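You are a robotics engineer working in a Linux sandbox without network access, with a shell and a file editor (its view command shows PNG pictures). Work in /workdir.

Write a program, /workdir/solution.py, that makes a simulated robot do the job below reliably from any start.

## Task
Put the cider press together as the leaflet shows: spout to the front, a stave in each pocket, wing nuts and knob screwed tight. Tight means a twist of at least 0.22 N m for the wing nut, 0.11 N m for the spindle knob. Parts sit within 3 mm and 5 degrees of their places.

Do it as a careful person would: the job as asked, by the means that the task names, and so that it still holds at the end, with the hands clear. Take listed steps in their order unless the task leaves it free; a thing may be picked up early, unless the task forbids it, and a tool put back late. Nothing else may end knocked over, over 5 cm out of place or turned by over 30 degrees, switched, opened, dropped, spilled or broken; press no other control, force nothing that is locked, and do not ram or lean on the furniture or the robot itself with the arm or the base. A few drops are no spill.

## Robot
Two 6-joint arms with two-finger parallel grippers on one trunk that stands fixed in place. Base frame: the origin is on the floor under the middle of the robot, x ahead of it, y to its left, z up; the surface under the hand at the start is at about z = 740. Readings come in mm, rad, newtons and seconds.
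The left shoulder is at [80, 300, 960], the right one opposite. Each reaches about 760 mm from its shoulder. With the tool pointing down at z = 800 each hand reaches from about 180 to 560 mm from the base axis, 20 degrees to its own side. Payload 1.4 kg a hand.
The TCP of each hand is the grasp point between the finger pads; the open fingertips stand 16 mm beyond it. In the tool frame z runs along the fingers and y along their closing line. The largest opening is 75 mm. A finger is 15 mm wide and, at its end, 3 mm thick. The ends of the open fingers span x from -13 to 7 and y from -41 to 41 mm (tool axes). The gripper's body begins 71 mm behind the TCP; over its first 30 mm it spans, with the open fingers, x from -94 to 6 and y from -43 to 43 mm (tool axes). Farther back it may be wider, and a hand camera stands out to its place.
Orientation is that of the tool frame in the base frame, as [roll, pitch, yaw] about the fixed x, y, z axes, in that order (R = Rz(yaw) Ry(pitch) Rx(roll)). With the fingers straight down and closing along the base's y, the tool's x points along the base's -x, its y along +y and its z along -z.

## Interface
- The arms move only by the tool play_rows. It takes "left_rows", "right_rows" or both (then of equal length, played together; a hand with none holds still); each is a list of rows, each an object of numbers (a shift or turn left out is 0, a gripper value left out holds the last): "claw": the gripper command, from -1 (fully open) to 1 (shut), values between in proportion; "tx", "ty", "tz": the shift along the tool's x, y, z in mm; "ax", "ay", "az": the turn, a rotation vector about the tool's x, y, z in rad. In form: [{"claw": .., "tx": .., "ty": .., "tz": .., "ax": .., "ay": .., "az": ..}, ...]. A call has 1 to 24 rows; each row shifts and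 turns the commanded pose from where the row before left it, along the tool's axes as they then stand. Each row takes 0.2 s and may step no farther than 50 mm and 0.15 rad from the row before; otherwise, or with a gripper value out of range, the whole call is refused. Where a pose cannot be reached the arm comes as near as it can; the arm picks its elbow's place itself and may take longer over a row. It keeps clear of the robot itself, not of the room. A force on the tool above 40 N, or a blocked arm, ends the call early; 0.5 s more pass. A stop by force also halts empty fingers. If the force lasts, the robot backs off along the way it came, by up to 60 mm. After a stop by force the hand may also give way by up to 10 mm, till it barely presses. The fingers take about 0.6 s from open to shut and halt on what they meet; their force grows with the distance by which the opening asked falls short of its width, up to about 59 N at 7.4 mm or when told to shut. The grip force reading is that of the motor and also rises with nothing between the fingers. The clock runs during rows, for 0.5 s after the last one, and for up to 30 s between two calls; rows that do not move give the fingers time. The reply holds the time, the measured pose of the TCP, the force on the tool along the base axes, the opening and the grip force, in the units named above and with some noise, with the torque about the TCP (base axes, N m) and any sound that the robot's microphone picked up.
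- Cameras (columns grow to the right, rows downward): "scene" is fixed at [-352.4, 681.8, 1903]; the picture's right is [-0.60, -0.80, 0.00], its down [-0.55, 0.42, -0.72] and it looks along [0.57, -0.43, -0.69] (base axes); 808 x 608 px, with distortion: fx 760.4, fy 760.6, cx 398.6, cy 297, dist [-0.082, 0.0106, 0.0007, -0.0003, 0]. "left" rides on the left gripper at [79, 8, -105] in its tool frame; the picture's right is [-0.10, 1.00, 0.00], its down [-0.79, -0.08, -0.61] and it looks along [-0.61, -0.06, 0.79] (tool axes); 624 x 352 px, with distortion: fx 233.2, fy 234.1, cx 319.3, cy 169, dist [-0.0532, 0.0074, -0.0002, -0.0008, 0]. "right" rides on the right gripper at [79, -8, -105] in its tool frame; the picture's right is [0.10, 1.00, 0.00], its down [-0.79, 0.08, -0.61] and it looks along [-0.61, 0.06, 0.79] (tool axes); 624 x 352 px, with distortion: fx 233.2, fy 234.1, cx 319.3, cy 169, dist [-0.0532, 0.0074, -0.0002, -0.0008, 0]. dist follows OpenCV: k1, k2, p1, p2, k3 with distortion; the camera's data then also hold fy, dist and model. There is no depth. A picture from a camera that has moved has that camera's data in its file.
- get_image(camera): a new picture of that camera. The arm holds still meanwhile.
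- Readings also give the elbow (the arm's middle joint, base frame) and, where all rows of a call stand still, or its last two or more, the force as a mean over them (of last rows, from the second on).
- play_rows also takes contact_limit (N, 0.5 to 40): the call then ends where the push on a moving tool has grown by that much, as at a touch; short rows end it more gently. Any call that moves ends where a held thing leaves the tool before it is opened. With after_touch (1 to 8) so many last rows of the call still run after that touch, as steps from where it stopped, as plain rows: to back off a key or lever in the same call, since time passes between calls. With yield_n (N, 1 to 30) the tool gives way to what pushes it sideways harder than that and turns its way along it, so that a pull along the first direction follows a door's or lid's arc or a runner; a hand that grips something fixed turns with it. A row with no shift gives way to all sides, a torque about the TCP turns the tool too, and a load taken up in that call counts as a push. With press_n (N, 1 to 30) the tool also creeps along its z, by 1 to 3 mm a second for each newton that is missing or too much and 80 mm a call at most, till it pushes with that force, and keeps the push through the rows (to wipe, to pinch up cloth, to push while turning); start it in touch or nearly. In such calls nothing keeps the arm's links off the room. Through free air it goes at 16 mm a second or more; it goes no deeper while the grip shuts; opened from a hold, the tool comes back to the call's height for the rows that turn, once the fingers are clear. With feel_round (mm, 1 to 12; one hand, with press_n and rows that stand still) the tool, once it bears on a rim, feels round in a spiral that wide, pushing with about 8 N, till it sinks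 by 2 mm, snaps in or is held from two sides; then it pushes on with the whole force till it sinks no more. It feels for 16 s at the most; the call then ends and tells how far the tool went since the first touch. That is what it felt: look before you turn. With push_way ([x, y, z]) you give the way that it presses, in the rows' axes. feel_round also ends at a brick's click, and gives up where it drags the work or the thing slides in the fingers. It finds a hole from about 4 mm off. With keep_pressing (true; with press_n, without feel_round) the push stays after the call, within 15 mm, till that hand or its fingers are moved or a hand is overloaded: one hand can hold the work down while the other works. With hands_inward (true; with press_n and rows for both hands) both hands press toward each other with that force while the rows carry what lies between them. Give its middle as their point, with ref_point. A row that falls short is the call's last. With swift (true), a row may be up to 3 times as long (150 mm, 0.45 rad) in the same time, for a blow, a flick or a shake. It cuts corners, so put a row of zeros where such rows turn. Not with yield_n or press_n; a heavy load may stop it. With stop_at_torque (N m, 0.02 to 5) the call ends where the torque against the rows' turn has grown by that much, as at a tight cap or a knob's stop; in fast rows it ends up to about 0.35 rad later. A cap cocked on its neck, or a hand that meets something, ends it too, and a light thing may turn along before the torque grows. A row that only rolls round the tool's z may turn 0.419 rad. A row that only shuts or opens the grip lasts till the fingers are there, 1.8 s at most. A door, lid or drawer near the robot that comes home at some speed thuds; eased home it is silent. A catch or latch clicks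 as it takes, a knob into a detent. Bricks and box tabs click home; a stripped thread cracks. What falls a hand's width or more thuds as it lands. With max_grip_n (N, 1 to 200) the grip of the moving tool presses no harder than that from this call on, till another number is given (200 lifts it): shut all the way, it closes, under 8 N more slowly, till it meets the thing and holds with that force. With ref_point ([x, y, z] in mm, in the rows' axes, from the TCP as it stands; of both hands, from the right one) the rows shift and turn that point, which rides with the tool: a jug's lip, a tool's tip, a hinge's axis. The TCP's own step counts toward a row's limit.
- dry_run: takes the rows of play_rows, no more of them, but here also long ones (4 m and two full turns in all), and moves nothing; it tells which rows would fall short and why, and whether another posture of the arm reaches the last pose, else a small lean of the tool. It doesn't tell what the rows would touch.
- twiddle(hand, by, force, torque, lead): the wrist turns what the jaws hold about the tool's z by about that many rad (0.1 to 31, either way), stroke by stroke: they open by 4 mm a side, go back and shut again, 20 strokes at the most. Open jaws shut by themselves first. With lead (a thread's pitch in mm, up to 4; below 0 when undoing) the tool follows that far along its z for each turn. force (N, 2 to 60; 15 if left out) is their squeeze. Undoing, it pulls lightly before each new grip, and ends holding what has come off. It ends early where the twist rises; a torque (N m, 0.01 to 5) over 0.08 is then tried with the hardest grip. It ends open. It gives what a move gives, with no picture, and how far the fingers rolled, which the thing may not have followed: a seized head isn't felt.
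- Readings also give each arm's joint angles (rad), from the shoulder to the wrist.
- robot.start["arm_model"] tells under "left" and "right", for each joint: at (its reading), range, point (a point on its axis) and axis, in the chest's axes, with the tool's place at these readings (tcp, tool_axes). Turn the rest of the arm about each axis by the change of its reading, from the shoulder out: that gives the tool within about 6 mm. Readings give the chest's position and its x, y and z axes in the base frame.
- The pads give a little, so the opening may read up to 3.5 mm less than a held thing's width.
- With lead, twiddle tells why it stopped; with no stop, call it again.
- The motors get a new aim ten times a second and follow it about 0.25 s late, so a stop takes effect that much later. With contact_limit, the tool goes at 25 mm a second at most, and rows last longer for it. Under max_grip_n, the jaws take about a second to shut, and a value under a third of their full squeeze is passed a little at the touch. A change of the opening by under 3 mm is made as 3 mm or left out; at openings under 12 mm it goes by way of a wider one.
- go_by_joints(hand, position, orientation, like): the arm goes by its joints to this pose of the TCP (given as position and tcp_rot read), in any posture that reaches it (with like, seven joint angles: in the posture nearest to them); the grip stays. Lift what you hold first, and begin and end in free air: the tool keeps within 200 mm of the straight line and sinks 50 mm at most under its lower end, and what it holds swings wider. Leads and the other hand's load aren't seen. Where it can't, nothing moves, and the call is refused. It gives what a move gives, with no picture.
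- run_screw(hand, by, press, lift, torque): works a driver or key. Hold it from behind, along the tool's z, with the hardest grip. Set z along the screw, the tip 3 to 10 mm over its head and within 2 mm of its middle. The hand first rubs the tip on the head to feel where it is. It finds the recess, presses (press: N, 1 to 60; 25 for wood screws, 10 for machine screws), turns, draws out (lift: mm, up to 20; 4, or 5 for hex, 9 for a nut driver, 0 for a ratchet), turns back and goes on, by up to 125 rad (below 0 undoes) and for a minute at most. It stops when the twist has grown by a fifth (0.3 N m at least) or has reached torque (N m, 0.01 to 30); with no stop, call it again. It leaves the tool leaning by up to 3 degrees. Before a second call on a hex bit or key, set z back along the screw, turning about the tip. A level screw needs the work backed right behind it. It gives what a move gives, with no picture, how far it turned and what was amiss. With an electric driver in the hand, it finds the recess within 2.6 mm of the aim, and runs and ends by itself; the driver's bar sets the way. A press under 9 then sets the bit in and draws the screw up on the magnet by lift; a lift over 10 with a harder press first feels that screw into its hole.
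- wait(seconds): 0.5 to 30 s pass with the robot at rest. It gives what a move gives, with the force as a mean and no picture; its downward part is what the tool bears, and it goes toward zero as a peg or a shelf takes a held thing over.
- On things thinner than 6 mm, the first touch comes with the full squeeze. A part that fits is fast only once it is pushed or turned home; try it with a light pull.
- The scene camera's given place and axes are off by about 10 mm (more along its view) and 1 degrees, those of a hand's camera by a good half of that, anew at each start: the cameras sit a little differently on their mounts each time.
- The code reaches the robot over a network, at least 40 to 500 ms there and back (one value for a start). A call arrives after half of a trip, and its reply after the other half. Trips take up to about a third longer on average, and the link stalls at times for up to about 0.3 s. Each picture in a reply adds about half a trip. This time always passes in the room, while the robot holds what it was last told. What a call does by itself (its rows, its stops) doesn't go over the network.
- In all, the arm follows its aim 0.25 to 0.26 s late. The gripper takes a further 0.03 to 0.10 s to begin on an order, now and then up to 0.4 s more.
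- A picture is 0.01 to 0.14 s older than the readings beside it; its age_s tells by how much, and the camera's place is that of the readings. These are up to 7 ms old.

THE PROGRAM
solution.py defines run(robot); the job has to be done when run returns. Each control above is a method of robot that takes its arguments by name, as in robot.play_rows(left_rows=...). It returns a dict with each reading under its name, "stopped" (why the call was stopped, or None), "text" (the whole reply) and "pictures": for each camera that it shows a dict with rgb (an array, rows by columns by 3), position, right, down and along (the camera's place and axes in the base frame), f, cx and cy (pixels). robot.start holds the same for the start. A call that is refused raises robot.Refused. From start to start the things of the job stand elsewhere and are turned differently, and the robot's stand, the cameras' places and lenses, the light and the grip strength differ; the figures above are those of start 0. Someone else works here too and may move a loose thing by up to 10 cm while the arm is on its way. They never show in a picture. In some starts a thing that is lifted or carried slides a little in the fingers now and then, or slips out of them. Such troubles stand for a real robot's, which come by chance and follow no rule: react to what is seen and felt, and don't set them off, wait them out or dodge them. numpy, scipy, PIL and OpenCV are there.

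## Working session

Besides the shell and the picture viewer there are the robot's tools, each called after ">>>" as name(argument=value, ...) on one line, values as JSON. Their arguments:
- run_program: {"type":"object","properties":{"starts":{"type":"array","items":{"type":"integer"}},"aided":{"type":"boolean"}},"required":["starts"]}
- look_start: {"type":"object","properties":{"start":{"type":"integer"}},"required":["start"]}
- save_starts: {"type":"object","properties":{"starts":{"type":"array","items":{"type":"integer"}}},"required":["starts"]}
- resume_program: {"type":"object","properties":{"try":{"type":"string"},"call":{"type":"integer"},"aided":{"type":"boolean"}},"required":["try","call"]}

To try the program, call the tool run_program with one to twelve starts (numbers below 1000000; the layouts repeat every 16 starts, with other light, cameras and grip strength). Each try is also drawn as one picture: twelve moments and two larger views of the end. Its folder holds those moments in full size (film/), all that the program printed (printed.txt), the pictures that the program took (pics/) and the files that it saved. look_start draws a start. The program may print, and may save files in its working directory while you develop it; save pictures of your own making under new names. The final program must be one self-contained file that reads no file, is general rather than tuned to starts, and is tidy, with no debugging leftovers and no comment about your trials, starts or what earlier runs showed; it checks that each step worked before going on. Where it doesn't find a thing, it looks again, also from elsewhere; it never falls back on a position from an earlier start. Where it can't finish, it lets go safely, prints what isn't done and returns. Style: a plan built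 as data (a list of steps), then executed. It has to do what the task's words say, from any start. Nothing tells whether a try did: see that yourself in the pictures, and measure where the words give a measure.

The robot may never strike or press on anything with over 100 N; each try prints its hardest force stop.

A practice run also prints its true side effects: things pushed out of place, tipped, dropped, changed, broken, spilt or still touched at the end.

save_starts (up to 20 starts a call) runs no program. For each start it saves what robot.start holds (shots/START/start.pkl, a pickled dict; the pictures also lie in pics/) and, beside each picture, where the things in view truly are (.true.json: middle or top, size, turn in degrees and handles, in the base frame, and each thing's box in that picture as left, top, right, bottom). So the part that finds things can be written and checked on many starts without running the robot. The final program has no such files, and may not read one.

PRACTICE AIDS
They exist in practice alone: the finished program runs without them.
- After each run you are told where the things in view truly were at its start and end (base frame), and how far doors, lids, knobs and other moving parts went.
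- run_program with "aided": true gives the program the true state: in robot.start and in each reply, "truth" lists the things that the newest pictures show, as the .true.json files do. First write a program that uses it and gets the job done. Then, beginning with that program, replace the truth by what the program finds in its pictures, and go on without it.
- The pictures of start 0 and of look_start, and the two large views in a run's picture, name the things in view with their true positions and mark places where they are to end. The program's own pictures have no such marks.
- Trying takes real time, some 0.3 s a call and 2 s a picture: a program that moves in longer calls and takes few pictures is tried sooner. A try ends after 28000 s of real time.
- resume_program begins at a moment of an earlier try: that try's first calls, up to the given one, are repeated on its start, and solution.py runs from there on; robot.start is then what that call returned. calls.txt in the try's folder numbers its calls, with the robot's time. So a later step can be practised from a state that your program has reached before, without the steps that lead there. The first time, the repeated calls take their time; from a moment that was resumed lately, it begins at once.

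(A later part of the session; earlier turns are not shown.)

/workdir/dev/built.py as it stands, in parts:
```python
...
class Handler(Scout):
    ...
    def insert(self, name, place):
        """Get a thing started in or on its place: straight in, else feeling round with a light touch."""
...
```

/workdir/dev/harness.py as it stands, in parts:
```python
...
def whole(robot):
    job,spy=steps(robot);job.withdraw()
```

```bash
cd /workdir; cat dev/harness.py; cat dev/build.py; cat dev/lg.sh; cat src/q_job.py
```

```text
"""Development harness: logs calls, saves checkpoints, resumes."""
import sys,os,glob,pickle,time,json,traceback,functools
sys.path.insert(0,'/workdir/dev')
import built as S
from built import *
np.set_printoptions(precision=1,suppress=True,linewidth=190)
cv2.setNumThreads(1)
class Spy:
    def __init__(s,robot,n=0):
        s.robot,s.start,s.n,s.Refused=robot,robot.start,n,robot.Refused;s.f=open('log.txt','w');s.t=time.time();s.job=None;s.pic=0
    def say(s,*a): print('%d|%.0fs'%(s.n,time.time()-s.t),*a,file=s.f,flush=True)
    def __getattr__(s,name):
        def call(**k):
            r=getattr(s.robot,name)(**k);s.n+=1
            if name=='get_image':
                s.last=(k['camera'],r['pictures'][k['camera']],r.get('truth'))
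            else:
                hs=[h for h in HANDS if h+'_rows' in k or k.get('hand')==h] or HANDS
                rows=k.get(hs[0]+'_rows',[]);extra={a:(np.round(b,2).tolist() if isinstance(b,(list,float)) else b) for a,b in k.items() if 'rows' not in a}
                notes=[l for l in r['text'].split('\n') if not l.startswith(('time_s','left','right','chest'))]
                s.say('   ',name[:4],len(rows),extra or '',*[f"{h[0]} {np.array(r[h+'_position'])} F{np.array(r[h+'_wrist_force'])} T{r[h+'_ft_torque']} w{r[h+'_grip_width']}" for h in hs],*notes)
            return r
        return call
def wrap_all(spy):
    def wrap(cls,name,before=None,after=None):
        f=getattr(cls,name);f=getattr(f,'orig',f)
        def g(self,*a,**k):
            if before:before(self,*a,**k)
            r=f(self,*a,**k)
            if after:after(self,r,*a,**k)
            return r
        g.orig=f;setattr(cls,name,g)
    def viewed(j,v,cam):
        b=dict(j.belief.__dict__);b['cov']=b['cov'].astype('f4');v.n=spy.n
        pickle.dump(dict(cam=cam,pic={k:x for k,x in spy.last[1].items()},belief=b,truth=spy.last[2]),open(f'v{spy.n:04d}.pkl','wb'))
    wrap(Arms,'view',after=viewed)
    def matched(v,r,name,*a,**k):
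        f=v.fits[name];spy.say('      ',v.camera[0].upper(),name,'ok' if r else 'NO','sup %.2f seen %d sur %.0f'%(f.support,f.seen,getattr(f,'surprise',-1)),*((f.offset[:3],f.offset[3:]/DEG) if hasattr(f,'offset') else ()))
        if hasattr(v,'n'):pickle.dump((v.belief.shapes(v.camera).keys().__len__(),{n:p for n,(s,p) in v.belief.shapes(v.camera).items()}),open(f'p{v.n:04d}.pkl','wb'))
    wrap(View,'match',after=matched)
    wrap(View,'seek',after=lambda v,r,name,*a,**k:spy.say('      seek',name,r))
    def offed(j,r,name,place): spy.say('     off',name,r[:3],r[3:]/DEG)
    wrap(Handler,'off',after=offed)
    def held(j,r,n,cam,*a,**k):
        o=six_of(shift(*-PAD)@j.belief.local[n]@j.grips[j.belief.parent[n]].settled@shift(*PAD));spy.say('     hold',n,cam,r,o[:3],o[3:]/DEG)
    wrap(Handler,'see_hold',after=held)
    ti=lambda T:round(math.degrees(math.acos(min(1,-T[2,2]))))
    wrap(Handler,'fetch',before=lambda j,n,h,g:spy.say('FETCH',n,h,'w',g.width,'tilt',ti(j.belief.pose(n)@g.pose),'at',j.belief.pose(n)[:3,3]))
    wrap(Handler,'put',before=lambda j,n,p:spy.say('PUT',n,p.parent,p.pose[:3,3],'yaw %.0f'%(yaw_of(p.pose)/DEG),'tilt',ti(j.tool_for(n,p)),'drop',p.drop),after=lambda j,r,n,p:j.off(n,p))
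    wrap(Arms,'twist',after=lambda j,r,h,ax:spy.say('     twist %.2f'%r,'lag',(j.short/DEG).round(1)))
    wrap(Scout,'travel',before=lambda j,h,*a:spy.say('  travel',h))
    wrap(Scout,'inspect',before=lambda j,n:spy.say('INSPECT',n))
    wrap(Scout,'find',before=lambda j,n:spy.say('FIND',n))
    wrap(Mishap,'__init__',before=lambda e,*a:spy.say('MISHAP',*a))
def save(job,spy,k,tag=''):
    d={a:b for a,b in job.__dict__.items() if a!='robot'};d['reply']={a:b for a,b in d['reply'].items() if a!='pictures'}
    pickle.dump((spy.n,k,d),open('c%04d.pkl'%spy.n,'wb'));spy.say('CHECKPOINT',k,tag)
    with open('/workdir/dev/checkpoints.txt','a') as f:f.write(json.dumps([os.getcwd()+'/c%04d.pkl'%spy.n,d['reply']['left_position'],d['reply']['right_position']])+'\n')
def begin(robot):
    """The job and the number of the next step; resumes where a checkpoint has the same readings."""
    spy=Spy(robot);wrap_all(spy)
    if robot.start.get('time_s',0)==0 and 'scene' in robot.start.get('pictures',{}) and 'left_position' in robot.start:
        job=Job(spy);job.survey();job.robot.wait(seconds=0.5);save(job,spy,0);return job,spy,0
    r=robot.start;here=np.r_[r['left_position'],r['right_position']]
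    C=[json.loads(l) for l in open('/workdir/dev/checkpoints.txt')][::-1]
    path=min(C,key=lambda c:round(np.abs(np.r_[c[1],c[2]]-here).max()))
    n,k,d=pickle.load(open(path[0],'rb'));print('resumed',path[0],'step',k,'off %.1f'%np.abs(np.r_[path[1],path[2]]-here).max())
    job=Job.__new__(Job);job.__dict__.update(d);job.robot=spy;spy.n=n;job.reply=r;job.__dict__.setdefault('free_seats',d.get('seats'));job.belief.__dict__.setdefault('weights',dict(WEIGHTS));job.belief.read(r);return job,spy,k
def steps(robot,last=99,count=99,only=None):
    job,spy,k0=begin(robot)
    for k in only or range(k0,min(last+1,len(PLAN),k0+count)):
        t=time.time();n=spy.n
        try: job.do(PLAN[k])
        except Mishap as e: print('step',k,'MISHAP',e);break
        job.robot.wait(seconds=0.5);save(job,spy,k+1);print('step',k,PLAN[k].name,'done: call',spy.n,'(%d calls, %.0f s)'%(spy.n-n,time.time()-t))
    return job,spy
def whole(robot):
    job,spy=steps(robot);job.withdraw()
import glob,sys
def build(out='/workdir/dev/built.py'):
    parts=[open(f).read().strip('\n') for f in sorted(glob.glob('/workdir/src/*.py'))]
    open(out,'w').write('\n\n\n'.join(parts)+'\n')
if __name__=='__main__': build(*sys.argv[1:])
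#!/bin/bash
# lg.sh RUN FROM TO [all]: the log between two calls
f=$(ls -d /workdir/runs/${1/:/_start}*|head -1)/log.txt
awk -F'|' -v a=$2 -v b=$3 '$1>=a && $1<=b' $f | grep -v "seen 0 " | sed 's/|[0-9]*s */ /; s/  */ /g; s/\[ /[/g; s/ \]/]/g' | cut -c1-${W:-200}
# ---------------------------------------------------------------- the job

ATTEMPTS = 10
EASY = 7.0
# How far apart the spare places are in each wider search, and the cost up to which that search is not needed.
SPARE_ROUNDS = ((100, 14), (55, 45))


def seat_under(belief, name, step, seats, above=2.5):
    """The seat on which a thing sits, no more than so far above it, with the yaw that it has there; or None."""
    pose, height = inv(belief.pose(step.on)) @ belief.pose(name), shape_of(name).middle[2]
    for seat in seats:
        off = inv(seat) @ pose
        askew = min(abs(wrap(yaw_of(off) - yaw)) for yaw in step.yaws)
        if length(off[:2, 3]) < 2.6 and -4 < off[2, 3] < above and lean_of(off) < 5 * DEG + 1 / height and askew < 0.15:
            return seat
    return None


class Job(Fitter):
    """The steps of the plan, each tried again after a mishap."""

    def __init__(self, robot):
        super().__init__(robot)
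        self.seated, self.free_seats, self.failed, self.at_work = [], {}, [], None

    def do(self, step):
        self.failed, self.at_work = [], None
        for attempt in range(ATTEMPTS):
            try:
                if self.at_work:
                    self.recover(self.at_work)
                return self.fit(step)
            except (Mishap, self.robot.Refused) as mishap:
                print(f"{step.name}: {mishap}")
        raise Mishap(f"the {step.name} is not in its place")

    def choose(self, step):
        """The thing for a step: the one at work, else the nearest of its kind that is easily taken there."""
        belief = self.belief
        names = [name for name in PARTS if kind_of(name) == step.name and name not in self.seated]
        for name in (step.on, *names):
            if name not in belief.local:
                self.find(next((holder for holder, held in CONTENTS.items() if name in held and holder not in belief.local), name))
        names.sort(key=lambda name: belief.pose(name)[0, 3])
        if step.name not in self.free_seats:
            self.free_seats[step.name] = pocket_order(belief, names[-1], step) if step.name == "stave" else list(step.seats)
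        if self.at_work in names or len(names) == 1:
            return self.at_work if self.at_work in names else names[0]
        costs = []
        while len(costs) < len(names) and min(costs, default=np.inf) > EASY:
            found = Transfers(belief, names[len(costs)], seat_places(step, self.next_seats(step))).search()
            costs.append(found.cost if found else 100)
        return names[np.argmin(costs)]

    def next_seats(self, step):
        return self.free_seats[step.name][:1 if step.name == "stave" else None]

    def fit(self, step):
        belief, name = self.belief, self.choose(step)
        self.clear_way(step, name)
        free, seats, above = self.free_seats[step.name], self.next_seats(step), step.entry + 1 if step.torque else 2.5
        if belief.parent[name] in HANDS or seat_under(belief, name, step, seats, above) is None:
            self.bring(name, seat_places(step, seats), seat_places(step._replace(drops=step.drops[:1]), free[len(seats):]))
        if seat_under(belief, name, step, seats, above) is None:
            self.inspect(name)
        if (seat := seat_under(belief, name, step, seats, above)) is None:
            raise Mishap(f"the {name} does not sit right")
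        belief.hang(name, step.on)
        if step.torque:
            self.screw_down(name, seat, step.torque)
            if seat_under(belief, name, step, [seat]) is None:
                raise Mishap(f"the {name} is tight above its seat")
        belief.pin(name, step.on, seat @ turn(2, yaw_of(inv(seat) @ belief.local[name])), spread((0.8, 0.8, 0.4), (2, 2, 90)))
        free[:] = [other for other in free if other is not seat]
        self.seated.append(name)

    def clear_way(self, step, name):
        """Move aside any loose part that lies where this step's thing is to come down."""
        belief = self.belief
        way = np.concatenate([apply(belief.pose(step.on) @ seat @ shift(z=z), shape_of(name).cloud())
                              for seat in step.seats for z in range(0, 60, 10)])
        for other in belief.things():
            if other in PARTS and other not in (name, *self.seated) and belief.parent[other] is None:
                if shape_of(other).distances(apply(inv(belief.pose(other)), way)).min() < 15:
                    self.bring(other, spare_places(belief, other, belief.middle(step.on), 70))

    def bring(self, name, goals, vias=()):
        """Take a thing to one of some places, by way of the table or some others if one grip will not do."""
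        belief, self.at_work = self.belief, name
        for _ in range(10):
            held = self.grips.get(belief.parent[name])
            transfer = Transfers(belief, name, goals, failed=self.failed, held=held).search()
            for apart, good in SPARE_ROUNDS:
                if transfer is None or transfer.cost > good:
                    search = Transfers(belief, name, goals, failed=self.failed, held=held).search
                    transfer = search([*vias, *spare_places(belief, name, apart=apart)]) or transfer
            if transfer is None:
                self.open_up(name, goals)
                continue
            self.failed.append((transfer.hand, transfer.grip, transfer.place if held else None))
            if held:
                self.put(name, transfer.place)
            else:
                self.fetch(name, transfer.hand, transfer.grip)
            self.failed.pop()
            if held and any(transfer.place is goal for goal in goals):
                return
        raise Mishap(f"the {name} does not get to its place")

    def open_up(self, name, goals):
        """No grip will do: move aside a loose part that is in the hand's way, or pull the thing nearer."""
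        belief = self.belief
        if belief.parent[name] not in HANDS:
            near = {other: length(belief.middle(other) - belief.middle(name)) - shape_of(other).radius
                    for other in belief.children(None) if other in PARTS and other != name}
            for other in sorted((other for other in near if near[other] < 120), key=near.get):
                if Transfers(belief, name, goals, without=[other]).search(spare_places(belief, name)):
                    self.bring(other, spare_places(belief, other, belief.middle(name)))
                    self.at_work = name
                    return
            if kind_of(name) in HOOKS and (hook := find_hook(belief, name)):
                self.drag(name, *hook)
                return self.inspect(name) or self.find(name)
        raise Mishap(f"no grip takes the {name} to its place")

    def recover(self, name):
        """After a mishap: get clear, and see where the thing at work is now."""
        belief = self.belief
        if (hand := belief.parent.get(name)) in HANDS:
            self.steer(hand, moved(belief.pose(hand), lift_for(belief, name) * UP), 8, push=NO_PUSH)
            self.see_hold(name, hand)
            return
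        for hand in HANDS:
            if hand in self.grips:
                self.steer(hand, belief.pose(hand), opening=self.grips.pop(hand).opening, push=NO_PUSH)
            if Room(belief, hand).clearance(belief.pose(hand)[None], belief.opening[hand])[0] < 8:
                self.back_off(hand)
        if belief.is_lost(name) or not self.inspect(name):
            self.find(name)

    def withdraw(self):
        """Set down whatever is still held, and take both hands well away."""
        for hand in HANDS:
            for name in self.belief.children(hand):
                try:
                    self.bring(name, spare_places(self.belief, name))
                except (Mishap, self.robot.Refused):
                    self.steer(hand, moved(self.belief.pose(hand), -300 * UP), contact_limit=10)
                    self.play(hand, [self.aim[hand]], FULL_OPENING)
                    self.belief.forget(name)
                    self.back_off(hand)
        for hand in HANDS:
            if not self.go(hand, REST[hand]):
                self.back_off(hand)


def run(robot):
    job, left = Job(robot), list(PLAN)
    try:
        job.survey()
        while left:
            job.do(left[0])
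            left.pop(0)
    except (Mishap, robot.Refused) as mishap:
        print(f"Giving up: {mishap}.  Not done: {', '.join(step.name for step in left)}.")
    job.withdraw()
```

```bash
cd /workdir; cat src/h_sight.py src/n_look.py src/f_belief.py
```

```text
# ---------------------------------------------------------------- seeing and finding things

FLAT = spread((12, 12, 0.15), (0.1, 0.1, 12))
# How things may lie: their pose over the spot they rest on, the period of their yaw, and the doubt about the pose.
RESTS = {kind: [(np.eye(4), period * DEG, FLAT)] for kind, period in dict(
    base=0, pan=360, wheel=90, hoop=0, plate=0, knob=0, nut=180, rack=360, rest=180, cradle=180, stave=180,
    washer=0).items()}
RESTS["leaflet"] = [(np.eye(4), 0, spread((12, 12, 2), (0.5, 1, 12)))]
RESTS["nut"].append((shift(0, 5, 9.4) @ turn(0, PI / 2), 2 * PI, spread((12, 2, 12), (30, 12, 30))))
RESTS["stave"].append((shift(-50, 0, 4.6) @ turn(1, PI / 2), PI, spread((0.5, 12, 12), (12, 0.5, 0.5))))
RESTS["yoke"] = [(shift(z=4), PI, spread((12, 12, 6), (8, 3, 12))),
                 (shift(-31, 0, 24) @ turn(1, PI / 2), 2 * PI, spread((10, 12, 12), (12, 6, 6)))]
PERCHED, CREPT = spread(1.2, (2, 2, 4)), spread(1.2, 0.8)
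# These stand about square to the robot.
SQUARE_YAWS = {"base": degrees(-10, 10, 10), "leaflet": degrees(-24, 24, 6)}


@functools.lru_cache(None)
def sought_shape(kind, held):
    """A thing as it is sought: with what it holds, and the leaflet with the bare table at its foot."""
    pieces = list(SHAPES[kind].pieces)
    for name in held:
        pieces += [(apply(CONTENTS[kind][name], points), faces, stuff) for points, faces, stuff in shape_of(name).pieces]
    if kind == "leaflet":
        pieces.append(block((-45, -2), (-205, 205), (-1, 0), "table"))
    return Shape(pieces, SHAPES[kind].marks)


class View:
    """A picture from one camera, by which the belief is corrected and in which things are sought."""

    def __init__(self, belief, camera, data):
        self.belief, self.camera, self.picture, self.fits = belief, camera + " camera", Picture(data), {}
        self.picture.table_tint = belief.table_tints.get(self.camera)
        self.robot = [item for name, item in belief.shapes(self.camera).items() if name not in belief.things()]

    def others(self, *names):
        back = inv(self.belief.pose(self.camera))
        return self.robot + [(shape_of(name), back @ self.belief.pose(name))
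                             for name in self.belief.things() if name not in names]

    def fit_mount(self, hand):
        """Learn where the camera sits from its own wide open gripper."""
        pose, slopes, cov = self.belief.relation(hand, self.camera)
        fit = best_fit(self.picture, gripper_wire(hand), pose, cov, tries=8000, keep=6)
        if fit.support > 0.6:
            self.belief.accept(fit, slopes, cov)
        return fit.support > 0.6

    def match(self, name, least=0.45, reach=None, slack=None, odds=5.0):
        """Fit one thing near where it is believed to be, and learn from the fit if it holds.

        Slack is the covariance of a shift that the thing may or may not have had.  It is taken on if it improves
        the score by the odds.
        """
        pose, slopes, cov = self.belief.relation(name, self.camera)

        def fitted(doubt):
            given = self.picture, shape_of(name), pose, doubt, self.others(name)
            fit = Fit(*given, reach=reach) if reach else best_fit(*given)
            fit.good = fit.seen >= 8 and fit.support > least + 1.5 / fit.seen and fit.surprise < 30
            return fit

        fit = fitted(cov)
        if slack is None and fit.surprise >= 30 and fit.support > least + 0.1:
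            slack, odds = CREPT, 0.0
        if slack is not None:
            loose = fitted(cov + slack)
            better = loose.good and loose.score(least) > fit.score(least) + odds
            if better and not self.belief.clashes(name, self.belief.pose(self.camera) @ loose.pose):
                self.belief.loosen(name, slack)
                fit, cov = loose, cov + slack
        if fit.good:
            self.belief.accept(fit, slopes, cov)
        self.fits[name] = fit
        return fit.good

    def size_of(self, name):
        """How large a thing stands in the picture, in pixels."""
        points = apply(inv(self.belief.pose(self.camera)) @ self.belief.pose(name), shape_of(name).cloud())
        pixels = self.picture.project(points)
        pixels = pixels[self.picture.shows(pixels) & (points[:, 2] > 20)]
        return length(np.ptp(pixels, axis=0)) if len(pixels) else 0.0

    def correct(self, wanted=(), skip=(), most=4):
        """Match the largest of the things in view, and then the wanted ones."""
        sizes = {name: self.size_of(name) for name in self.belief.things()
                 if name not in (*wanted, *skip, "leaflet")}
        for name in sorted(sizes, key=sizes.get, reverse=True)[:most + 3]:
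            if most and sizes[name] > 25:
                most -= self.match(name)
        for name in wanted:
            self.match(name)

    def ground(self, area, height, step):
        """A level grid over an area: its points, their pixels, and which of them the picture shows."""
        grid = np.stack(np.meshgrid(*(np.arange(*span, step) for span in area), [height], indexing="ij"), -1)[:, :, 0]
        points = apply(inv(self.belief.pose(self.camera)), grid)
        pixels = self.picture.project(points)
        return grid, pixels, self.picture.shows(pixels) & (points[..., 2] > 20)

    def hidden(self):
        return cv2.dilate((paint(self.picture, self.robot) >= 0).astype(np.uint8), np.ones((5, 5))) > 0

    def table_pixels(self):
        """The rows and columns of a grid over the inner part of the table top."""
        _, pixels, shown = self.ground(self.belief.table * 0.8 + self.belief.table.mean(1)[:, None] * 0.2, TABLE, 4)
        return tuple(pixels[shown].astype(int).T[::-1])

    def learn_tint(self):
        """Learn how this camera shows the table top; all other colours are told beside that one."""
        seen = self.picture.tints[self.table_pixels()][~self.hidden[self.table_pixels()]]
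        usual = np.abs(seen - np.median(seen, 0))[:, :2].max(1) < 0.06
        self.picture.table_tint = self.belief.table_tints[self.camera] = np.median(seen[usual], 0)

    def tint(self):
        """Each pixel's tints beside those of the table top around it."""
        tint = self.picture.tints - self.picture.table_tint
        bare = np.zeros(tint.shape[:2], np.float32)
        bare[self.table_pixels()] = 1
        small, local = tint[::6, ::6], 0
        bare = (cv2.dilate(bare, np.ones((9, 9))) * ~self.hidden)[::6, ::6]
        for width in (16, 8):
            weight = (bare * np.exp(-0.5 * (((small - local) / np.float32((0.025, 0.03, 0.25))) ** 2).sum(2)))[..., None]
            local = (cv2.GaussianBlur(small * weight, (0, 0), width) + 0.01 * local) / (
                cv2.GaussianBlur(weight, (0, 0), width)[..., None] + 0.01)
        return tint - cv2.resize(local, self.picture.size)

    def chances(self):
        return stuff_chances(self.tint)

    def find_table(self):
        """Learn how far the table top reaches."""
        grid, pixels, shown = self.ground(((100, 1300), (-1000, 1100)), TABLE, 10)
        top = cv2.morphologyEx(((sample(self.chances[0], pixels) > 0.5) & shown).astype(np.uint8), cv2.MORPH_OPEN,
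                               np.ones((4, 4)))
        _, labels, stats, _ = cv2.connectedComponentsWithStats(top)
        inner = np.unique(labels[(np.abs(grid[..., :2] - (550, 50)) < (200, 450)).all(2)])
        points = grid[np.isin(labels, inner[inner > 0])]
        self.belief.table = np.percentile(points[:, :2], (0.3, 99.7), axis=0).T

    def over_table(self):
        """Which pixels have the table top behind them and no piece of the robot in front."""
        camera, (width, height) = self.belief.pose(self.camera), self.picture.size
        rays = self.picture.rays(np.mgrid[1.5:height:4, 1.5:width:4][::-1].transpose(1, 2, 0)) @ camera[:3, :3].T
        spots = camera[:2, 3] + rays[:, :2] * ((TABLE - camera[2, 3]) / np.minimum(rays[:, 2], -1e-3))[:, None]
        inside = (np.abs(spots - self.belief.table.mean(1)) < np.ptp(self.belief.table, axis=1) / 2).all(1)
        inside = cv2.resize(inside.reshape(len(np.arange(1.5, height, 4)), -1).astype(np.uint8), (width, height))
        return (inside > 0) & ~self.hidden

    def evidence(self, *names):
        """For each stuff, how much each pixel speaks for a further thing of it; and which pixels lie open."""
        known = paint(self.picture, self.others(*names)[len(self.robot):])
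        known = cv2.dilate(known, np.ones((3, 3)))
        explained = np.take_along_axis(self.chances, np.maximum(known, 0)[None], 0)
        speaks = np.where(known >= 0, np.maximum(self.chances - explained, 0),
                          1.5 * self.chances - 0.5 * self.chances[0] - 0.5)
        return (speaks * self.over_table).astype(np.float32), (known < 0) & self.over_table

    def slide(self, shape, pose, evidence, reach):
        """The best level shift of a pose by colour, within reach: its worth, the pose, and the open pixels on it."""
        speaks, free = evidence
        camera = self.belief.pose(self.camera)
        seen = inv(camera) @ pose
        middle = apply(seen, shape.middle)
        margin = math.ceil(reach * self.picture.focal[0] / max(middle[2], 50))
        pixels = self.picture.project(apply(seen, shape.points))
        low = np.clip(pixels.min(0), -margin, self.picture.size).astype(int)
        size = np.clip(pixels.max(0) + 2, 0, self.picture.size + margin).astype(int) - low
        if size.min() < 2:
            return -np.inf, pose, 0, 0
        canvas = paint(self.picture, [(shape, seen)], low, size)
        cut = np.float32([[1, 0, margin - low[0]], [0, 1, margin - low[1]]])
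        worth = np.zeros((2 * margin + 1,) * 2)
        for stuff in set(map(STUFFS.index, shape.stuffs)):
            window = cv2.warpAffine(speaks[stuff], cut, size + 2 * margin, flags=cv2.INTER_NEAREST)
            worth += cv2.matchTemplate(window, (canvas == stuff).astype(np.float32), cv2.TM_CCORR)
        best = np.array(np.unravel_index(worth.argmax(), worth.shape)[::-1])
        cut[:, 2] -= best
        open_ = cv2.warpAffine(free.astype(np.uint8), cut, size, flags=cv2.INTER_NEAREST)[canvas >= 0].sum()
        ray = camera[:3, :3] @ self.picture.rays(self.picture.project(middle) + best - margin)[0]
        was = apply(pose, shape.middle)
        now = camera[:3, 3] + ray * (was[2] - camera[2, 3]) / min(ray[2], -0.05)
        return worth.max(), shift(*(now - was)) @ pose, open_, (canvas >= 0).sum()

    def spots(self, shape, evidence, area, height, most):
        """Where in an area the most of a shape's colours lie."""
        step = shape.radius / 8
        grid, pixels, shown = self.ground(area, height, step)
        main = STUFFS.index(shape.stuffs[0])
        mass = cv2.GaussianBlur(np.maximum(sample(evidence[0][main], pixels), 0) * shown, (0, 0), 3.5)
        out = []
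        while len(out) < most and mass.max() > 0.03:
            out.append(grid.reshape(-1, 3)[mass.argmax()])
            mass[np.linalg.norm(grid - out[-1], axis=2) < shape.radius] = 0
        return out

    def seek(self, name, area=None, floor=TABLE):
        """Search the picture for a thing by its colours and edges; if it is found, the belief takes it in."""
        kind, belief = kind_of(name), self.belief
        held = tuple(child for child in CONTENTS.get(kind, ()) if belief.parent.get(child, name) == name)
        shape, group = sought_shape(kind, held), (name, *held)
        evidence, rough = self.evidence(*group), []
        for spot in self.spots(shape, evidence, belief.table if area is None else area, floor + shape.middle[2] / 2, 4):
            for rest, period, doubt in RESTS[kind]:
                for yaw in SQUARE_YAWS.get(kind, np.arange(0, period - 0.01, 12 * DEG) if period else [0]):
                    pose = stand(0, 0, floor, yaw) @ rest
                    pose[:2, 3] += spot[:2] - apply(pose, shape.middle)[:2]
                    rough.append((*self.slide(shape, pose, evidence, 0.7 * shape.radius + 5)[:2], doubt))
        found, tried, back, others = [], [], inv(belief.pose(self.camera)), self.others(*group)
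        for _, pose, doubt in sorted(rough, key=lambda item: -item[0]):
            if len(tried) < 5 and all(far > 10 or angle > 0.1 for far, angle in (gap(pose, p) for p in tried)):
                tried.append(pose)
                pose = self.slide(shape, pose, evidence, 0.2 * shape.radius)[1]
                fit = best_fit(self.picture, shape, back @ pose, doubt * 0.25, others, 1500, 2)
                pose = inv(back) @ fit.pose
                worth, _, open_, whole = self.slide(shape, pose, evidence, 0)
                colour = worth / max(open_, 0.45 * whole, 1)
                if colour > 0.3 and fit.support > 0.45 and colour + fit.support > 1 and not belief.clashes(name, pose):
                    found.append((worth * fit.support, pose, doubt))
        if not found:
            return False
        _, pose, doubt = max(found, key=lambda item: item[0])
        belief.add(name, None, pose, doubt)
        belief.loosen(name, spread((200, 200, 0), 0), shift(*pose[:3, 3]))
        for child in held:
            belief.add(child, name, CONTENTS[kind][child], spread((0.6, 0.6, 0.3), (0.5, 0.5, 1)))
        for member in group:
            self.match(member, 0.35, 1.2)
        return True

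    def seek_among(self, name, perches):
        """Try a thing at some poses, each given with the thing it is on; the belief takes in the best that fits."""
        belief, found = self.belief, []
        for parent, local in perches:
            pose, _, cov = belief.relation(parent, self.camera)
            cov = adjoint(inv(local)) @ cov @ adjoint(inv(local)).T + PERCHED
            if not belief.clashes(name, belief.pose(parent) @ local):
                fit = best_fit(self.picture, shape_of(name), pose @ local, cov, self.others(name))
                if fit.seen > 20 and fit.support > 0.55 + 3 / fit.seen:
                    found.append((fit.score(), parent, local))
        if found:
            belief.add(name, *max(found, key=lambda item: item[0])[1:], PERCHED)
        return bool(found) and self.match(name)
# ---------------------------------------------------------------- getting about and looking

SOUGHT = ("leaflet", "pan", "wheel", "base", "rack", "plate", "hoop", "yoke", "cradle", "rest", *NUTS, "knob")
# Postures that leave the scene camera a free view, and poses (of the left hand) that overlook the table.
PARKED = {hand: np.array([85 * SIDE[hand], -15, 125, 65, 0, 0]) * DEG for hand in HANDS}
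LOOKOUTS = (((330, 370, 1020), 15, 15), ((340, 250, 1080), -15, 22), ((340, 150, 1010), -35, 12))
# How far a thing may be off and still count as seen where it was believed to be.
ASTRAY = spread(5, 6)


def lookout(hand, point, heading, tilt):
    return joints_for(hand, tool_pose(np.multiply(point, (1, SIDE[hand], 1)), heading * SIDE[hand] * DEG, tilt * DEG))
< truncated lines 261-318 >
                view.correct(most=8)
                self.seek_missing(view)
        scene = self.look("scene", most=8)
        self.seek_missing(scene)

    def seek_missing(self, view):
        for name in SOUGHT:
            if name not in self.belief.local:
                view.seek(name)

    def free_hands(self, point):
        """The hands that hold nothing, the one nearer to a point first."""
        return sorted((hand for hand in HANDS if not self.belief.children(hand)),
                      key=lambda hand: length(shoulder(hand) - point))

    def take_post(self, hand, points, unlike=None, keep_off=(), stay=True):
        """Bring a hand's camera to where it sees some points, from aside of a line of sight if one is given."""
        for joints in find_views(self.belief, hand, points, unlike, keep_off)[:5]:
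            if joints is None:
                if stay:
                    return True
            elif (path := find_path(self.belief, hand, joints, FULL_OPENING)) is not None:
                return self.follow(hand, path[1:], FULL_OPENING)
        return False

    def inspect(self, name):
        """Look at a thing afresh; the answer says whether it is seen about where it is believed to be."""
        belief = self.belief
        points, middle = apply(belief.pose(name), shape_of(name).cloud()), belief.middle(name)
        points = points[::len(points) // 40 + 1]
        for hand in self.free_hands(middle):
            if self.take_post(hand, points, middle - belief.pose(hand + " camera")[:3, 3], stay=False):
                if self.look(hand, skip=[name]).match(name, slack=ASTRAY):
                    return True
        return False

    def search_views(self, near):
        """Ever more views of the table, beginning with those of a spot above it and of the table below that."""
        ring = np.array([(math.cos(a), math.sin(a), 0) for a in degrees(0, 330, 30)])
        unknown = [(boxes("table", ((-90, 90), (-90, 90), (0, 100))), shift(*near[:2], TABLE))]
        for points in (near + 30 * ring + 10 * UP, np.r_[near[:2], TABLE + 30] + 100 * ring):
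            for hand in self.free_hands(near):
                if self.take_post(hand, points, keep_off=unknown):
                    yield self.look(hand)
        for hand in HANDS:
            self.go(hand, PARKED[hand])
        yield self.look("scene", most=8)
        for pose, hand in itertools.product(LOOKOUTS, self.free_hands(near)):
            if self.go(hand, lookout(hand, *pose)):
                yield self.look(hand, most=6)

    def perches(self, name):
        """Where a thing may sit other than on the table: in its holder, or in its place in the press."""
        found = [(holder, pose) for holder, held in CONTENTS.items() if name in held for pose in held.values()]
        step = next((step for step in PLAN if step.name == kind_of(name)), None)
        if step and (step.on == "base" or self.belief.parent.get(step.on) == "base"):
            found += [(step.on, seat @ stand(0, 0, z, yaw)) for seat in step.seats
                      for z in ((0, step.entry - 2) if step.torque else (0,))
                      for yaw in (step.yaws[:12] if step.name == "nut" else step.yaws[:1])]
        return [(parent, pose) for parent, pose in found if parent in self.belief.local]

    def find(self, name):
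        """Search for a thing that is not where it was believed to be, or that was never seen."""
        belief = self.belief
        if (holder := belief.parent.get(name)) in CONTENTS and not self.inspect(holder):
            self.find(holder)
        near = belief.middle(name) if name in belief.local else np.r_[belief.table.mean(1), TABLE]
        near[2] = max(near[2], TABLE)
        for view in self.search_views(near):
            if (view.seek_among(name, self.perches(name)) or view.seek(name)) and self.inspect(name):
                return
        raise Mishap(f"the {name} is nowhere to be seen")
# ---------------------------------------------------------------- what is believed to be where

# An arm's errors: joint offsets, sag of joints 2 to 5 per N m, play of joints 1 and 5, shift and lean of its foot.
ERROR_MEAN = np.r_[np.zeros(6), np.array([0.03, 0.03, 0.45, 0.45, -0.08, -0.05]) * DEG, 0, 0, 0, 0, -0.5 * DEG]
ERROR_DOUBT = np.r_[np.array([1, 1.3, 1.3, 2.5, 2.5, 2.5, 0.04, 0.08, 0.25, 0.3, 0.06, 0.05]) * DEG,
                    20, 20, 20, 0.7 * DEG, 0.7 * DEG]
LINK_WEIGHTS = ((1, (0, 0, 130), 14.7), (2, (-55, 0, 130), 9.8), (3, (0, 0, 40), 3.9), (4, (0, 0, 20), 3.9),
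                (5, (10, 0, 75), 6.9))
UNEXPLAINED = spread(0.55, 0.14)
FIT_FLOOR, FIT_TRUST = spread(0.12, 0.12), 0.2


class Belief:
    """A Kalman filter over the arms' errors and a tree of poses: hands, cameras and things.

    Each pose is kept in its parent's frame, with its error as a small step in its own axes.
    """

    def __init__(self):
        self.cov, self.slots = np.zeros((0, 0)), {}
        self.local, self.parent, self.tools = {}, {}, {}
        self.errors = {hand: ERROR_MEAN.copy() for hand in HANDS}
        self.play = {hand: np.zeros(6) for hand in HANDS}
        self.weights = dict(WEIGHTS)
        self.joints, self.opening = {}, {}
        self.table, self.table_tints = np.array([(200.0, 900.0), (-600.0, 700.0)]), {}

    def begin(self, reply, scene):
        for hand in HANDS:
            self.grow(hand + " errors", np.diag(ERROR_DOUBT ** 2))
            self.add(hand, None, np.eye(4), UNEXPLAINED)
            self.add(hand + " camera", hand, camera_mount(hand), spread((3, 3.3, 7), 0.35))
            self.joints[hand] = joints_for(hand, tool_read(reply, hand))
        self.read(reply)
        for hand in HANDS:
            self.pin(hand, None, tool_read(reply, hand), spread(3, 1000))
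        axes, _, back = np.linalg.svd(np.c_[scene["right"], scene["down"], scene["along"]])
        self.add("scene camera", None, frame(axes @ back, scene["position"]), spread((8, 8, 16), 0.9))

    def grow(self, name, cov):
        old = len(self.cov)
        self.slots.setdefault(name, slice(old, old + len(cov)))
        self.cov = np.pad(self.cov, (0, max(0, self.slots[name].stop - old)))
        self.cov[self.slots[name]] = self.cov[:, self.slots[name]] = 0
        self.cov[self.slots[name], self.slots[name]] = cov

    def add(self, name, parent, local, cov):
        self.grow(name, cov)
        self.parent[name], self.local[name] = parent, local

    def forget(self, name):
        for child in self.children(name):
            self.hang(child, None)
        self.local.pop(name, None)
        self.parent.pop(name, None)

    def lose(self, name):
        """Nothing is known of a thing but over which spot it last was; it is kept out of the way, under the table."""
        self.local[name] = moved(self.local[name], (TABLE - 200 - self.middle(name)[2]) * UP)

    def is_lost(self, name):
        return name not in self.local or self.middle(name)[2] < TABLE - 100

    def things(self):
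        return [name for name in self.local if kind_of(name) in SHAPES]

    def children(self, parent):
        return [name for name in self.things() if self.parent[name] == parent]

    def read(self, reply):
        """Take in the readings; the farther an arm went, the less of its unexplained error is left."""
        for hand in HANDS:
            joints, slot = joints_for(hand, tool_read(reply, hand)), self.slots[hand]
            went = joints - self.joints[hand]
            kept = math.exp(-length(went) / 0.25 - 0.15 * min(length(went) / 0.008, 1))
            self.local[hand] = step_of(six_of(self.local[hand]) * kept)
            self.cov[slot] *= kept
            self.cov[:, slot] *= kept
            self.cov[slot, slot] += (1 - kept ** 2) * UNEXPLAINED
            self.play[hand] = np.clip(self.play[hand] + went / (0.1 * DEG), -1, 1)
            self.joints[hand], self.opening[hand] = joints, reply[hand + "_grip_width"]
        self.tools = {}

    def load(self, hand):
        """The weight that a hand carries, and where it acts in the tool's frame."""
        for name in self.children(hand):
            return self.weights[kind_of(name)], apply(self.local[name], shape_of(name).middle * UP * 0.8)
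        return 0.0, np.zeros(3)

    def joint_terms(self, hand, joints):
        """How the first twelve errors turn the joints (6 by 12)."""
        frames = links(hand, joints)
        weight, centre = self.load(hand)
        twists, torques = joint_twists(frames), np.zeros(6)
        for link, centre, weight in (*LINK_WEIGHTS, (6, centre, weight)):
            x, y, _ = apply(frames[link], centre)
            torques[:link + 1] += weight / 1000 * (x * twists[4] - y * twists[3] - twists[2])[:link + 1]
        return np.c_[np.eye(6), np.diag(torques)[:, 1:5], np.diag(self.play[hand])[:, [0, 4]]]

    def foot(self, hand):
        errors, at = self.errors[hand], shift(*shoulder(hand))
        return at @ step_of(np.r_[errors[12:], 0]) @ inv(at)

    def arm(self, hand):
        """The true frames of an arm's links and tool, and how the tool moves with the arm's errors."""
        if hand not in self.tools:
            joints, errors = self.joints[hand], self.errors[hand]
            terms, lost = self.joint_terms(hand, joints), lengthwise(joints)
            foot = moved(self.foot(hand), -lost @ errors[12:15])
            frames = [foot @ f for f in links(hand, joints + terms @ errors[:12])]
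            slopes = np.c_[joint_twists(frames) @ terms, adjoint(shift(*shoulder(hand)))[:, :5]]
            slopes[:3, 12:15] -= lost
            self.tools[hand] = frames, slopes
        return self.tools[hand]

    def joints_to_read(self, hand, poses):
        """Roughly what the joints read when the tool truly is at a pose, or at each of many."""
        terms = self.joint_terms(hand, self.joints[hand])
        return joints_for(hand, inv(self.foot(hand)) @ poses @ inv(self.local[hand])) - terms @ self.errors[hand][:12]

    def links_at(self, hand, joints):
        """Roughly the true frames of the links at other readings."""
        terms, foot = self.joint_terms(hand, self.joints[hand]), self.foot(hand)
        return [foot @ f for f in links(hand, joints + terms @ self.errors[hand][:12])]

    def reading_for(self, hand, pose):
        """What the tool reads when it truly is at a pose."""
        errors, joints = self.errors[hand], self.joints_to_read(hand, pose)
        for _ in range(3):
            foot = moved(self.foot(hand), -lengthwise(np.maximum(joints, (-PI, -PI, 0.45, 0, 0, 0))) @ errors[12:15])
            joints = joints_for(hand, inv(foot) @ pose @ inv(self.local[hand])) - self.joint_terms(hand, joints) @ errors[:12]
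        return links(hand, joints)[-1]

    def pose(self, name):
        if name is None:
            return np.eye(4)
        return (self.arm(name)[0][-1] if name in HANDS else self.pose(self.parent[name])) @ self.local[name]

    def middle(self, name):
        return apply(self.pose(name), shape_of(name).middle)

    def slopes(self, name):
        """How a pose moves, as a twist in the base frame, with each number of the state."""
        if name is None:
            return np.zeros((6, len(self.cov)))
        out = self.slopes(self.parent[name])
        out[:, self.slots[name]] += adjoint(self.pose(name))
        if name in HANDS:
            out[:, self.slots[name + " errors"]] = self.arm(name)[1]
        return out

    def relation(self, name, origin):
        """A pose in the frame of another, how it moves with the state, and its covariance."""
        pose = self.pose(name)
        slopes = adjoint(inv(pose)) @ (self.slopes(name) - self.slopes(origin))
        return inv(self.pose(origin)) @ pose, slopes, slopes @ self.cov @ slopes.T

    def learn(self, slopes, info, pull):
        """The Kalman update, for a measurement given by its information and its pull."""
        gain = self.cov @ slopes.T @ np.linalg.inv(np.eye(6) + info @ slopes @ self.cov @ slopes.T)
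        change = gain @ pull
        self.cov -= gain @ info @ slopes @ self.cov
        self.cov = (self.cov + self.cov.T) / 2
        for name in self.local:
            self.local[name] = self.local[name] @ step_of(change[self.slots[name]])
        for hand in HANDS:
            if hand in self.local:
                self.errors[hand] += change[self.slots[hand + " errors"]]
        self.tools = {}

    def pin(self, name, origin, measured, cov):
        """Learn that a pose, in the frame of another, is about as given."""
        pose, slopes, _ = self.relation(name, origin)
        info = np.linalg.inv(cov)
        self.learn(slopes, info, info @ six_of(inv(pose) @ measured))

    def accept(self, fit, slopes, cov):
        floor = FIT_TRUST * np.linalg.inv(np.eye(6) + FIT_TRUST * fit.info @ FIT_FLOOR)
        pull = (fit.info + np.linalg.inv(cov + spread(0.02, 0.01))) @ fit.offset
        self.learn(slopes, floor @ fit.info, floor @ pull)

    def hang(self, name, parent):
        """From now on a thing rides with another parent."""
        pose, slopes, cov = self.relation(name, parent)
        slot, row = self.slots[name], slopes @ self.cov
        self.cov[slot], self.cov[:, slot] = row, row.T
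        self.cov[slot, slot] = cov
        self.parent[name], self.local[name], self.tools = parent, pose, {}

    def own_axes(self, name, cov, axes):
        """A covariance given in the axes of some pose, in those of a thing."""
        into = adjoint(inv(self.pose(name)) @ axes)
        return into @ cov @ into.T

    def loosen(self, name, cov, axes=None):
        """A thing may have moved in its parent's frame; cov is in its own axes, or in those of the pose given."""
        self.cov[self.slots[name], self.slots[name]] += cov if axes is None else self.own_axes(name, cov, axes)

    def clashes(self, name, pose):
        """Whether a thing at a pose would lie deep in another, or just where one of its kind is."""
        points, middle = apply(pose, shape_of(name).cloud()), apply(pose, shape_of(name).middle)
        return any((shape_of(other).distances(apply(inv(self.pose(other)), points)) < -3).mean() > 0.15
                   or kind_of(other) == kind_of(name) and length(self.middle(other) - middle) < 12
                   for other in self.things() if other != name)

    def shapes(self, camera=None):
        """Every thing and every piece of the robot with its pose, as a camera would see them."""
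        out = {name: (shape_of(name), self.pose(name)) for name in self.things()}
        out["trunk"] = TRUNK, np.eye(4)
        for hand in HANDS:
            own = camera == hand + " camera"
            out[hand] = gripper_shape(round(self.opening[hand]), 1.0 if own else 2.0), self.pose(hand)
            if not own:
                out.update({(hand, link): (shape, self.arm(hand)[0][link]) for link, shape in LIMBS.items()})
        back = inv(self.pose(camera))
        return {name: (shape, back @ pose) for name, (shape, pose) in out.items()}
```

```bash
cd /workdir; for r in runs/038*; do echo $r $(grep -c "yoke NO" $r/log.txt) $(grep "yoke NO" $r/log.txt | awk '$6<0.3 && $8>50' | wc -l); done; grep -h "yoke" runs/038_start20/log.txt | awk '$6<0.3 && $8>50' | head -30
```

```text
runs/038_start18 7 1
runs/038_start19 7 0
runs/038_start20 102 82
runs/038_start23 2 0
runs/038_start24 4 0
runs/038_start27 10 2
runs/038_start30 9 0
runs/038_start31 4 0
400|1327s        R yoke NO sup 0.20 seen 366 sur 35 [ 32.5 -10.1  20.5] [-7.9  4.7 13.4]
402|1333s        R yoke NO sup 0.11 seen 561 sur 3 [-0.9  1.  -0.6] [ 1.2 -0.2 -0.3]
405|1348s        L yoke NO sup 0.12 seen 152 sur 10 [ 9.6 -3.1  3.5] [-2.7 -4.3  3.8]
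408|1357s        L yoke NO sup 0.13 seen 156 sur 9 [10.3 -3.1  4.2] [-2.7 -3.9  3.9]
410|1365s        R yoke NO sup 0.15 seen 264 sur 16 [ 1.6  0.5 -2.1] [ 1.1 -1.   2.7]
411|1375s        L yoke NO sup 0.15 seen 155 sur 12 [-1.5 -3.  -1.7] [  8.   -2.5 -13. ]
417|1407s        S yoke NO sup 0.17 seen 199 sur 28 [ 23.5 -10.8  14.9] [ 2.2  2.4 -1.9]
419|1416s        R yoke NO sup 0.14 seen 116 sur 20 [15.9  0.5  7.3] [-10.2  -1.   18.7]
421|1423s        L yoke NO sup 0.07 seen 58 sur 7 [-13.8   2.2  -7.8] [ 5.3  2.6 -8.1]
423|1429s        R yoke NO sup 0.09 seen 137 sur 4 [ 8.7 -2.9  5.2] [-2.5 -0.8  5.3]
427|1441s        R yoke NO sup 0.08 seen 115 sur 8 [-4.2  2.6 -1.5] [-1.7 -0.8  4.8]
431|1459s        R yoke NO sup 0.12 seen 361 sur 7 [ 5.1 -2.2  2.8] [ 1.5  1.3 -4.2]
433|1468s        L yoke NO sup 0.16 seen 136 sur 18 [-4.4 -2.9 -4.8] [ 10.   -3.2 -16. ]
435|1472s        R yoke NO sup 0.16 seen 289 sur 16 [11.3 -1.9  3.7] [-0.5  1.1  1.7]
436|1477s        L yoke NO sup 0.12 seen 125 sur 6 [-12.4   2.   -8.7] [  6.4  -0.4 -10.1]
438|1482s        R yoke NO sup 0.15 seen 268 sur 20 [ 2.6 -0.2 -2. ] [ 0.6 -1.   3.7]
439|1490s        L yoke NO sup 0.13 seen 151 sur 4 [ 0.   0.6 -2.1] [ 2.1 -2.7 -2.7]
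445|1519s        S yoke NO sup 0.18 seen 196 sur 29 [ 0.6 -2.6  0.4] [0.8 0.2 4. ]
447|1527s        R yoke NO sup 0.13 seen 125 sur 17 [16.  -0.2  6.9] [-9.2 -1.2 16.3]
449|1535s        L yoke NO sup 0.15 seen 65 sur 11 [-3.8 -1.  -0.3] [ 3.8 -1.8 -8. ]
451|1541s        R yoke NO sup 0.09 seen 136 sur 5 [ 7.5 -2.6  4.3] [-0.6 -1.4  2.6]
455|1552s        R yoke NO sup 0.09 seen 123 sur 6 [-11.7   4.7  -5.5] [0.3 0.4 0.2]
459|1569s        R yoke NO sup 0.23 seen 385 sur 38 [19.  -6.4  7.4] [ 4.1  1.5 -2.5]
461|1576s        L yoke NO sup 0.10 seen 146 sur 5 [-2.5  0.7 -3.7] [ 1.8 -3.4 -2.6]
463|1581s        R yoke NO sup 0.17 seen 288 sur 13 [11.7 -2.3  3.9] [-0.2  0.3  1.6]
464|1585s        L yoke NO sup 0.12 seen 148 sur 9 [-1.8  1.1 -3.8] [ 2.  -4.7 -2.9]
466|1590s        R yoke NO sup 0.16 seen 265 sur 17 [ 1.8  0.4 -2.2] [ 1.  -1.5  2.8]
467|1596s        L yoke NO sup 0.11 seen 146 sur 8 [-1.6  0.8 -3.5] [ 1.7 -4.3 -2.6]
473|1626s        S yoke NO sup 0.16 seen 198 sur 14 [ 1.7 -2.   1.1] [0.8 0.5 2.7]
475|1634s        R yoke NO sup 0.09 seen 129 sur 6 [ 1.  1. -2.] [-0.2 -0.3  2. ]
```

```bash
cd /workdir; python dev/build.py; cat > solution.py <<'E'
import sys;sys.path.insert(0,'/workdir/dev')
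from harness import *
def run(robot): whole(robot)
E
cp solution.py dev/sol_harness.py
```

```text
(no output)
```

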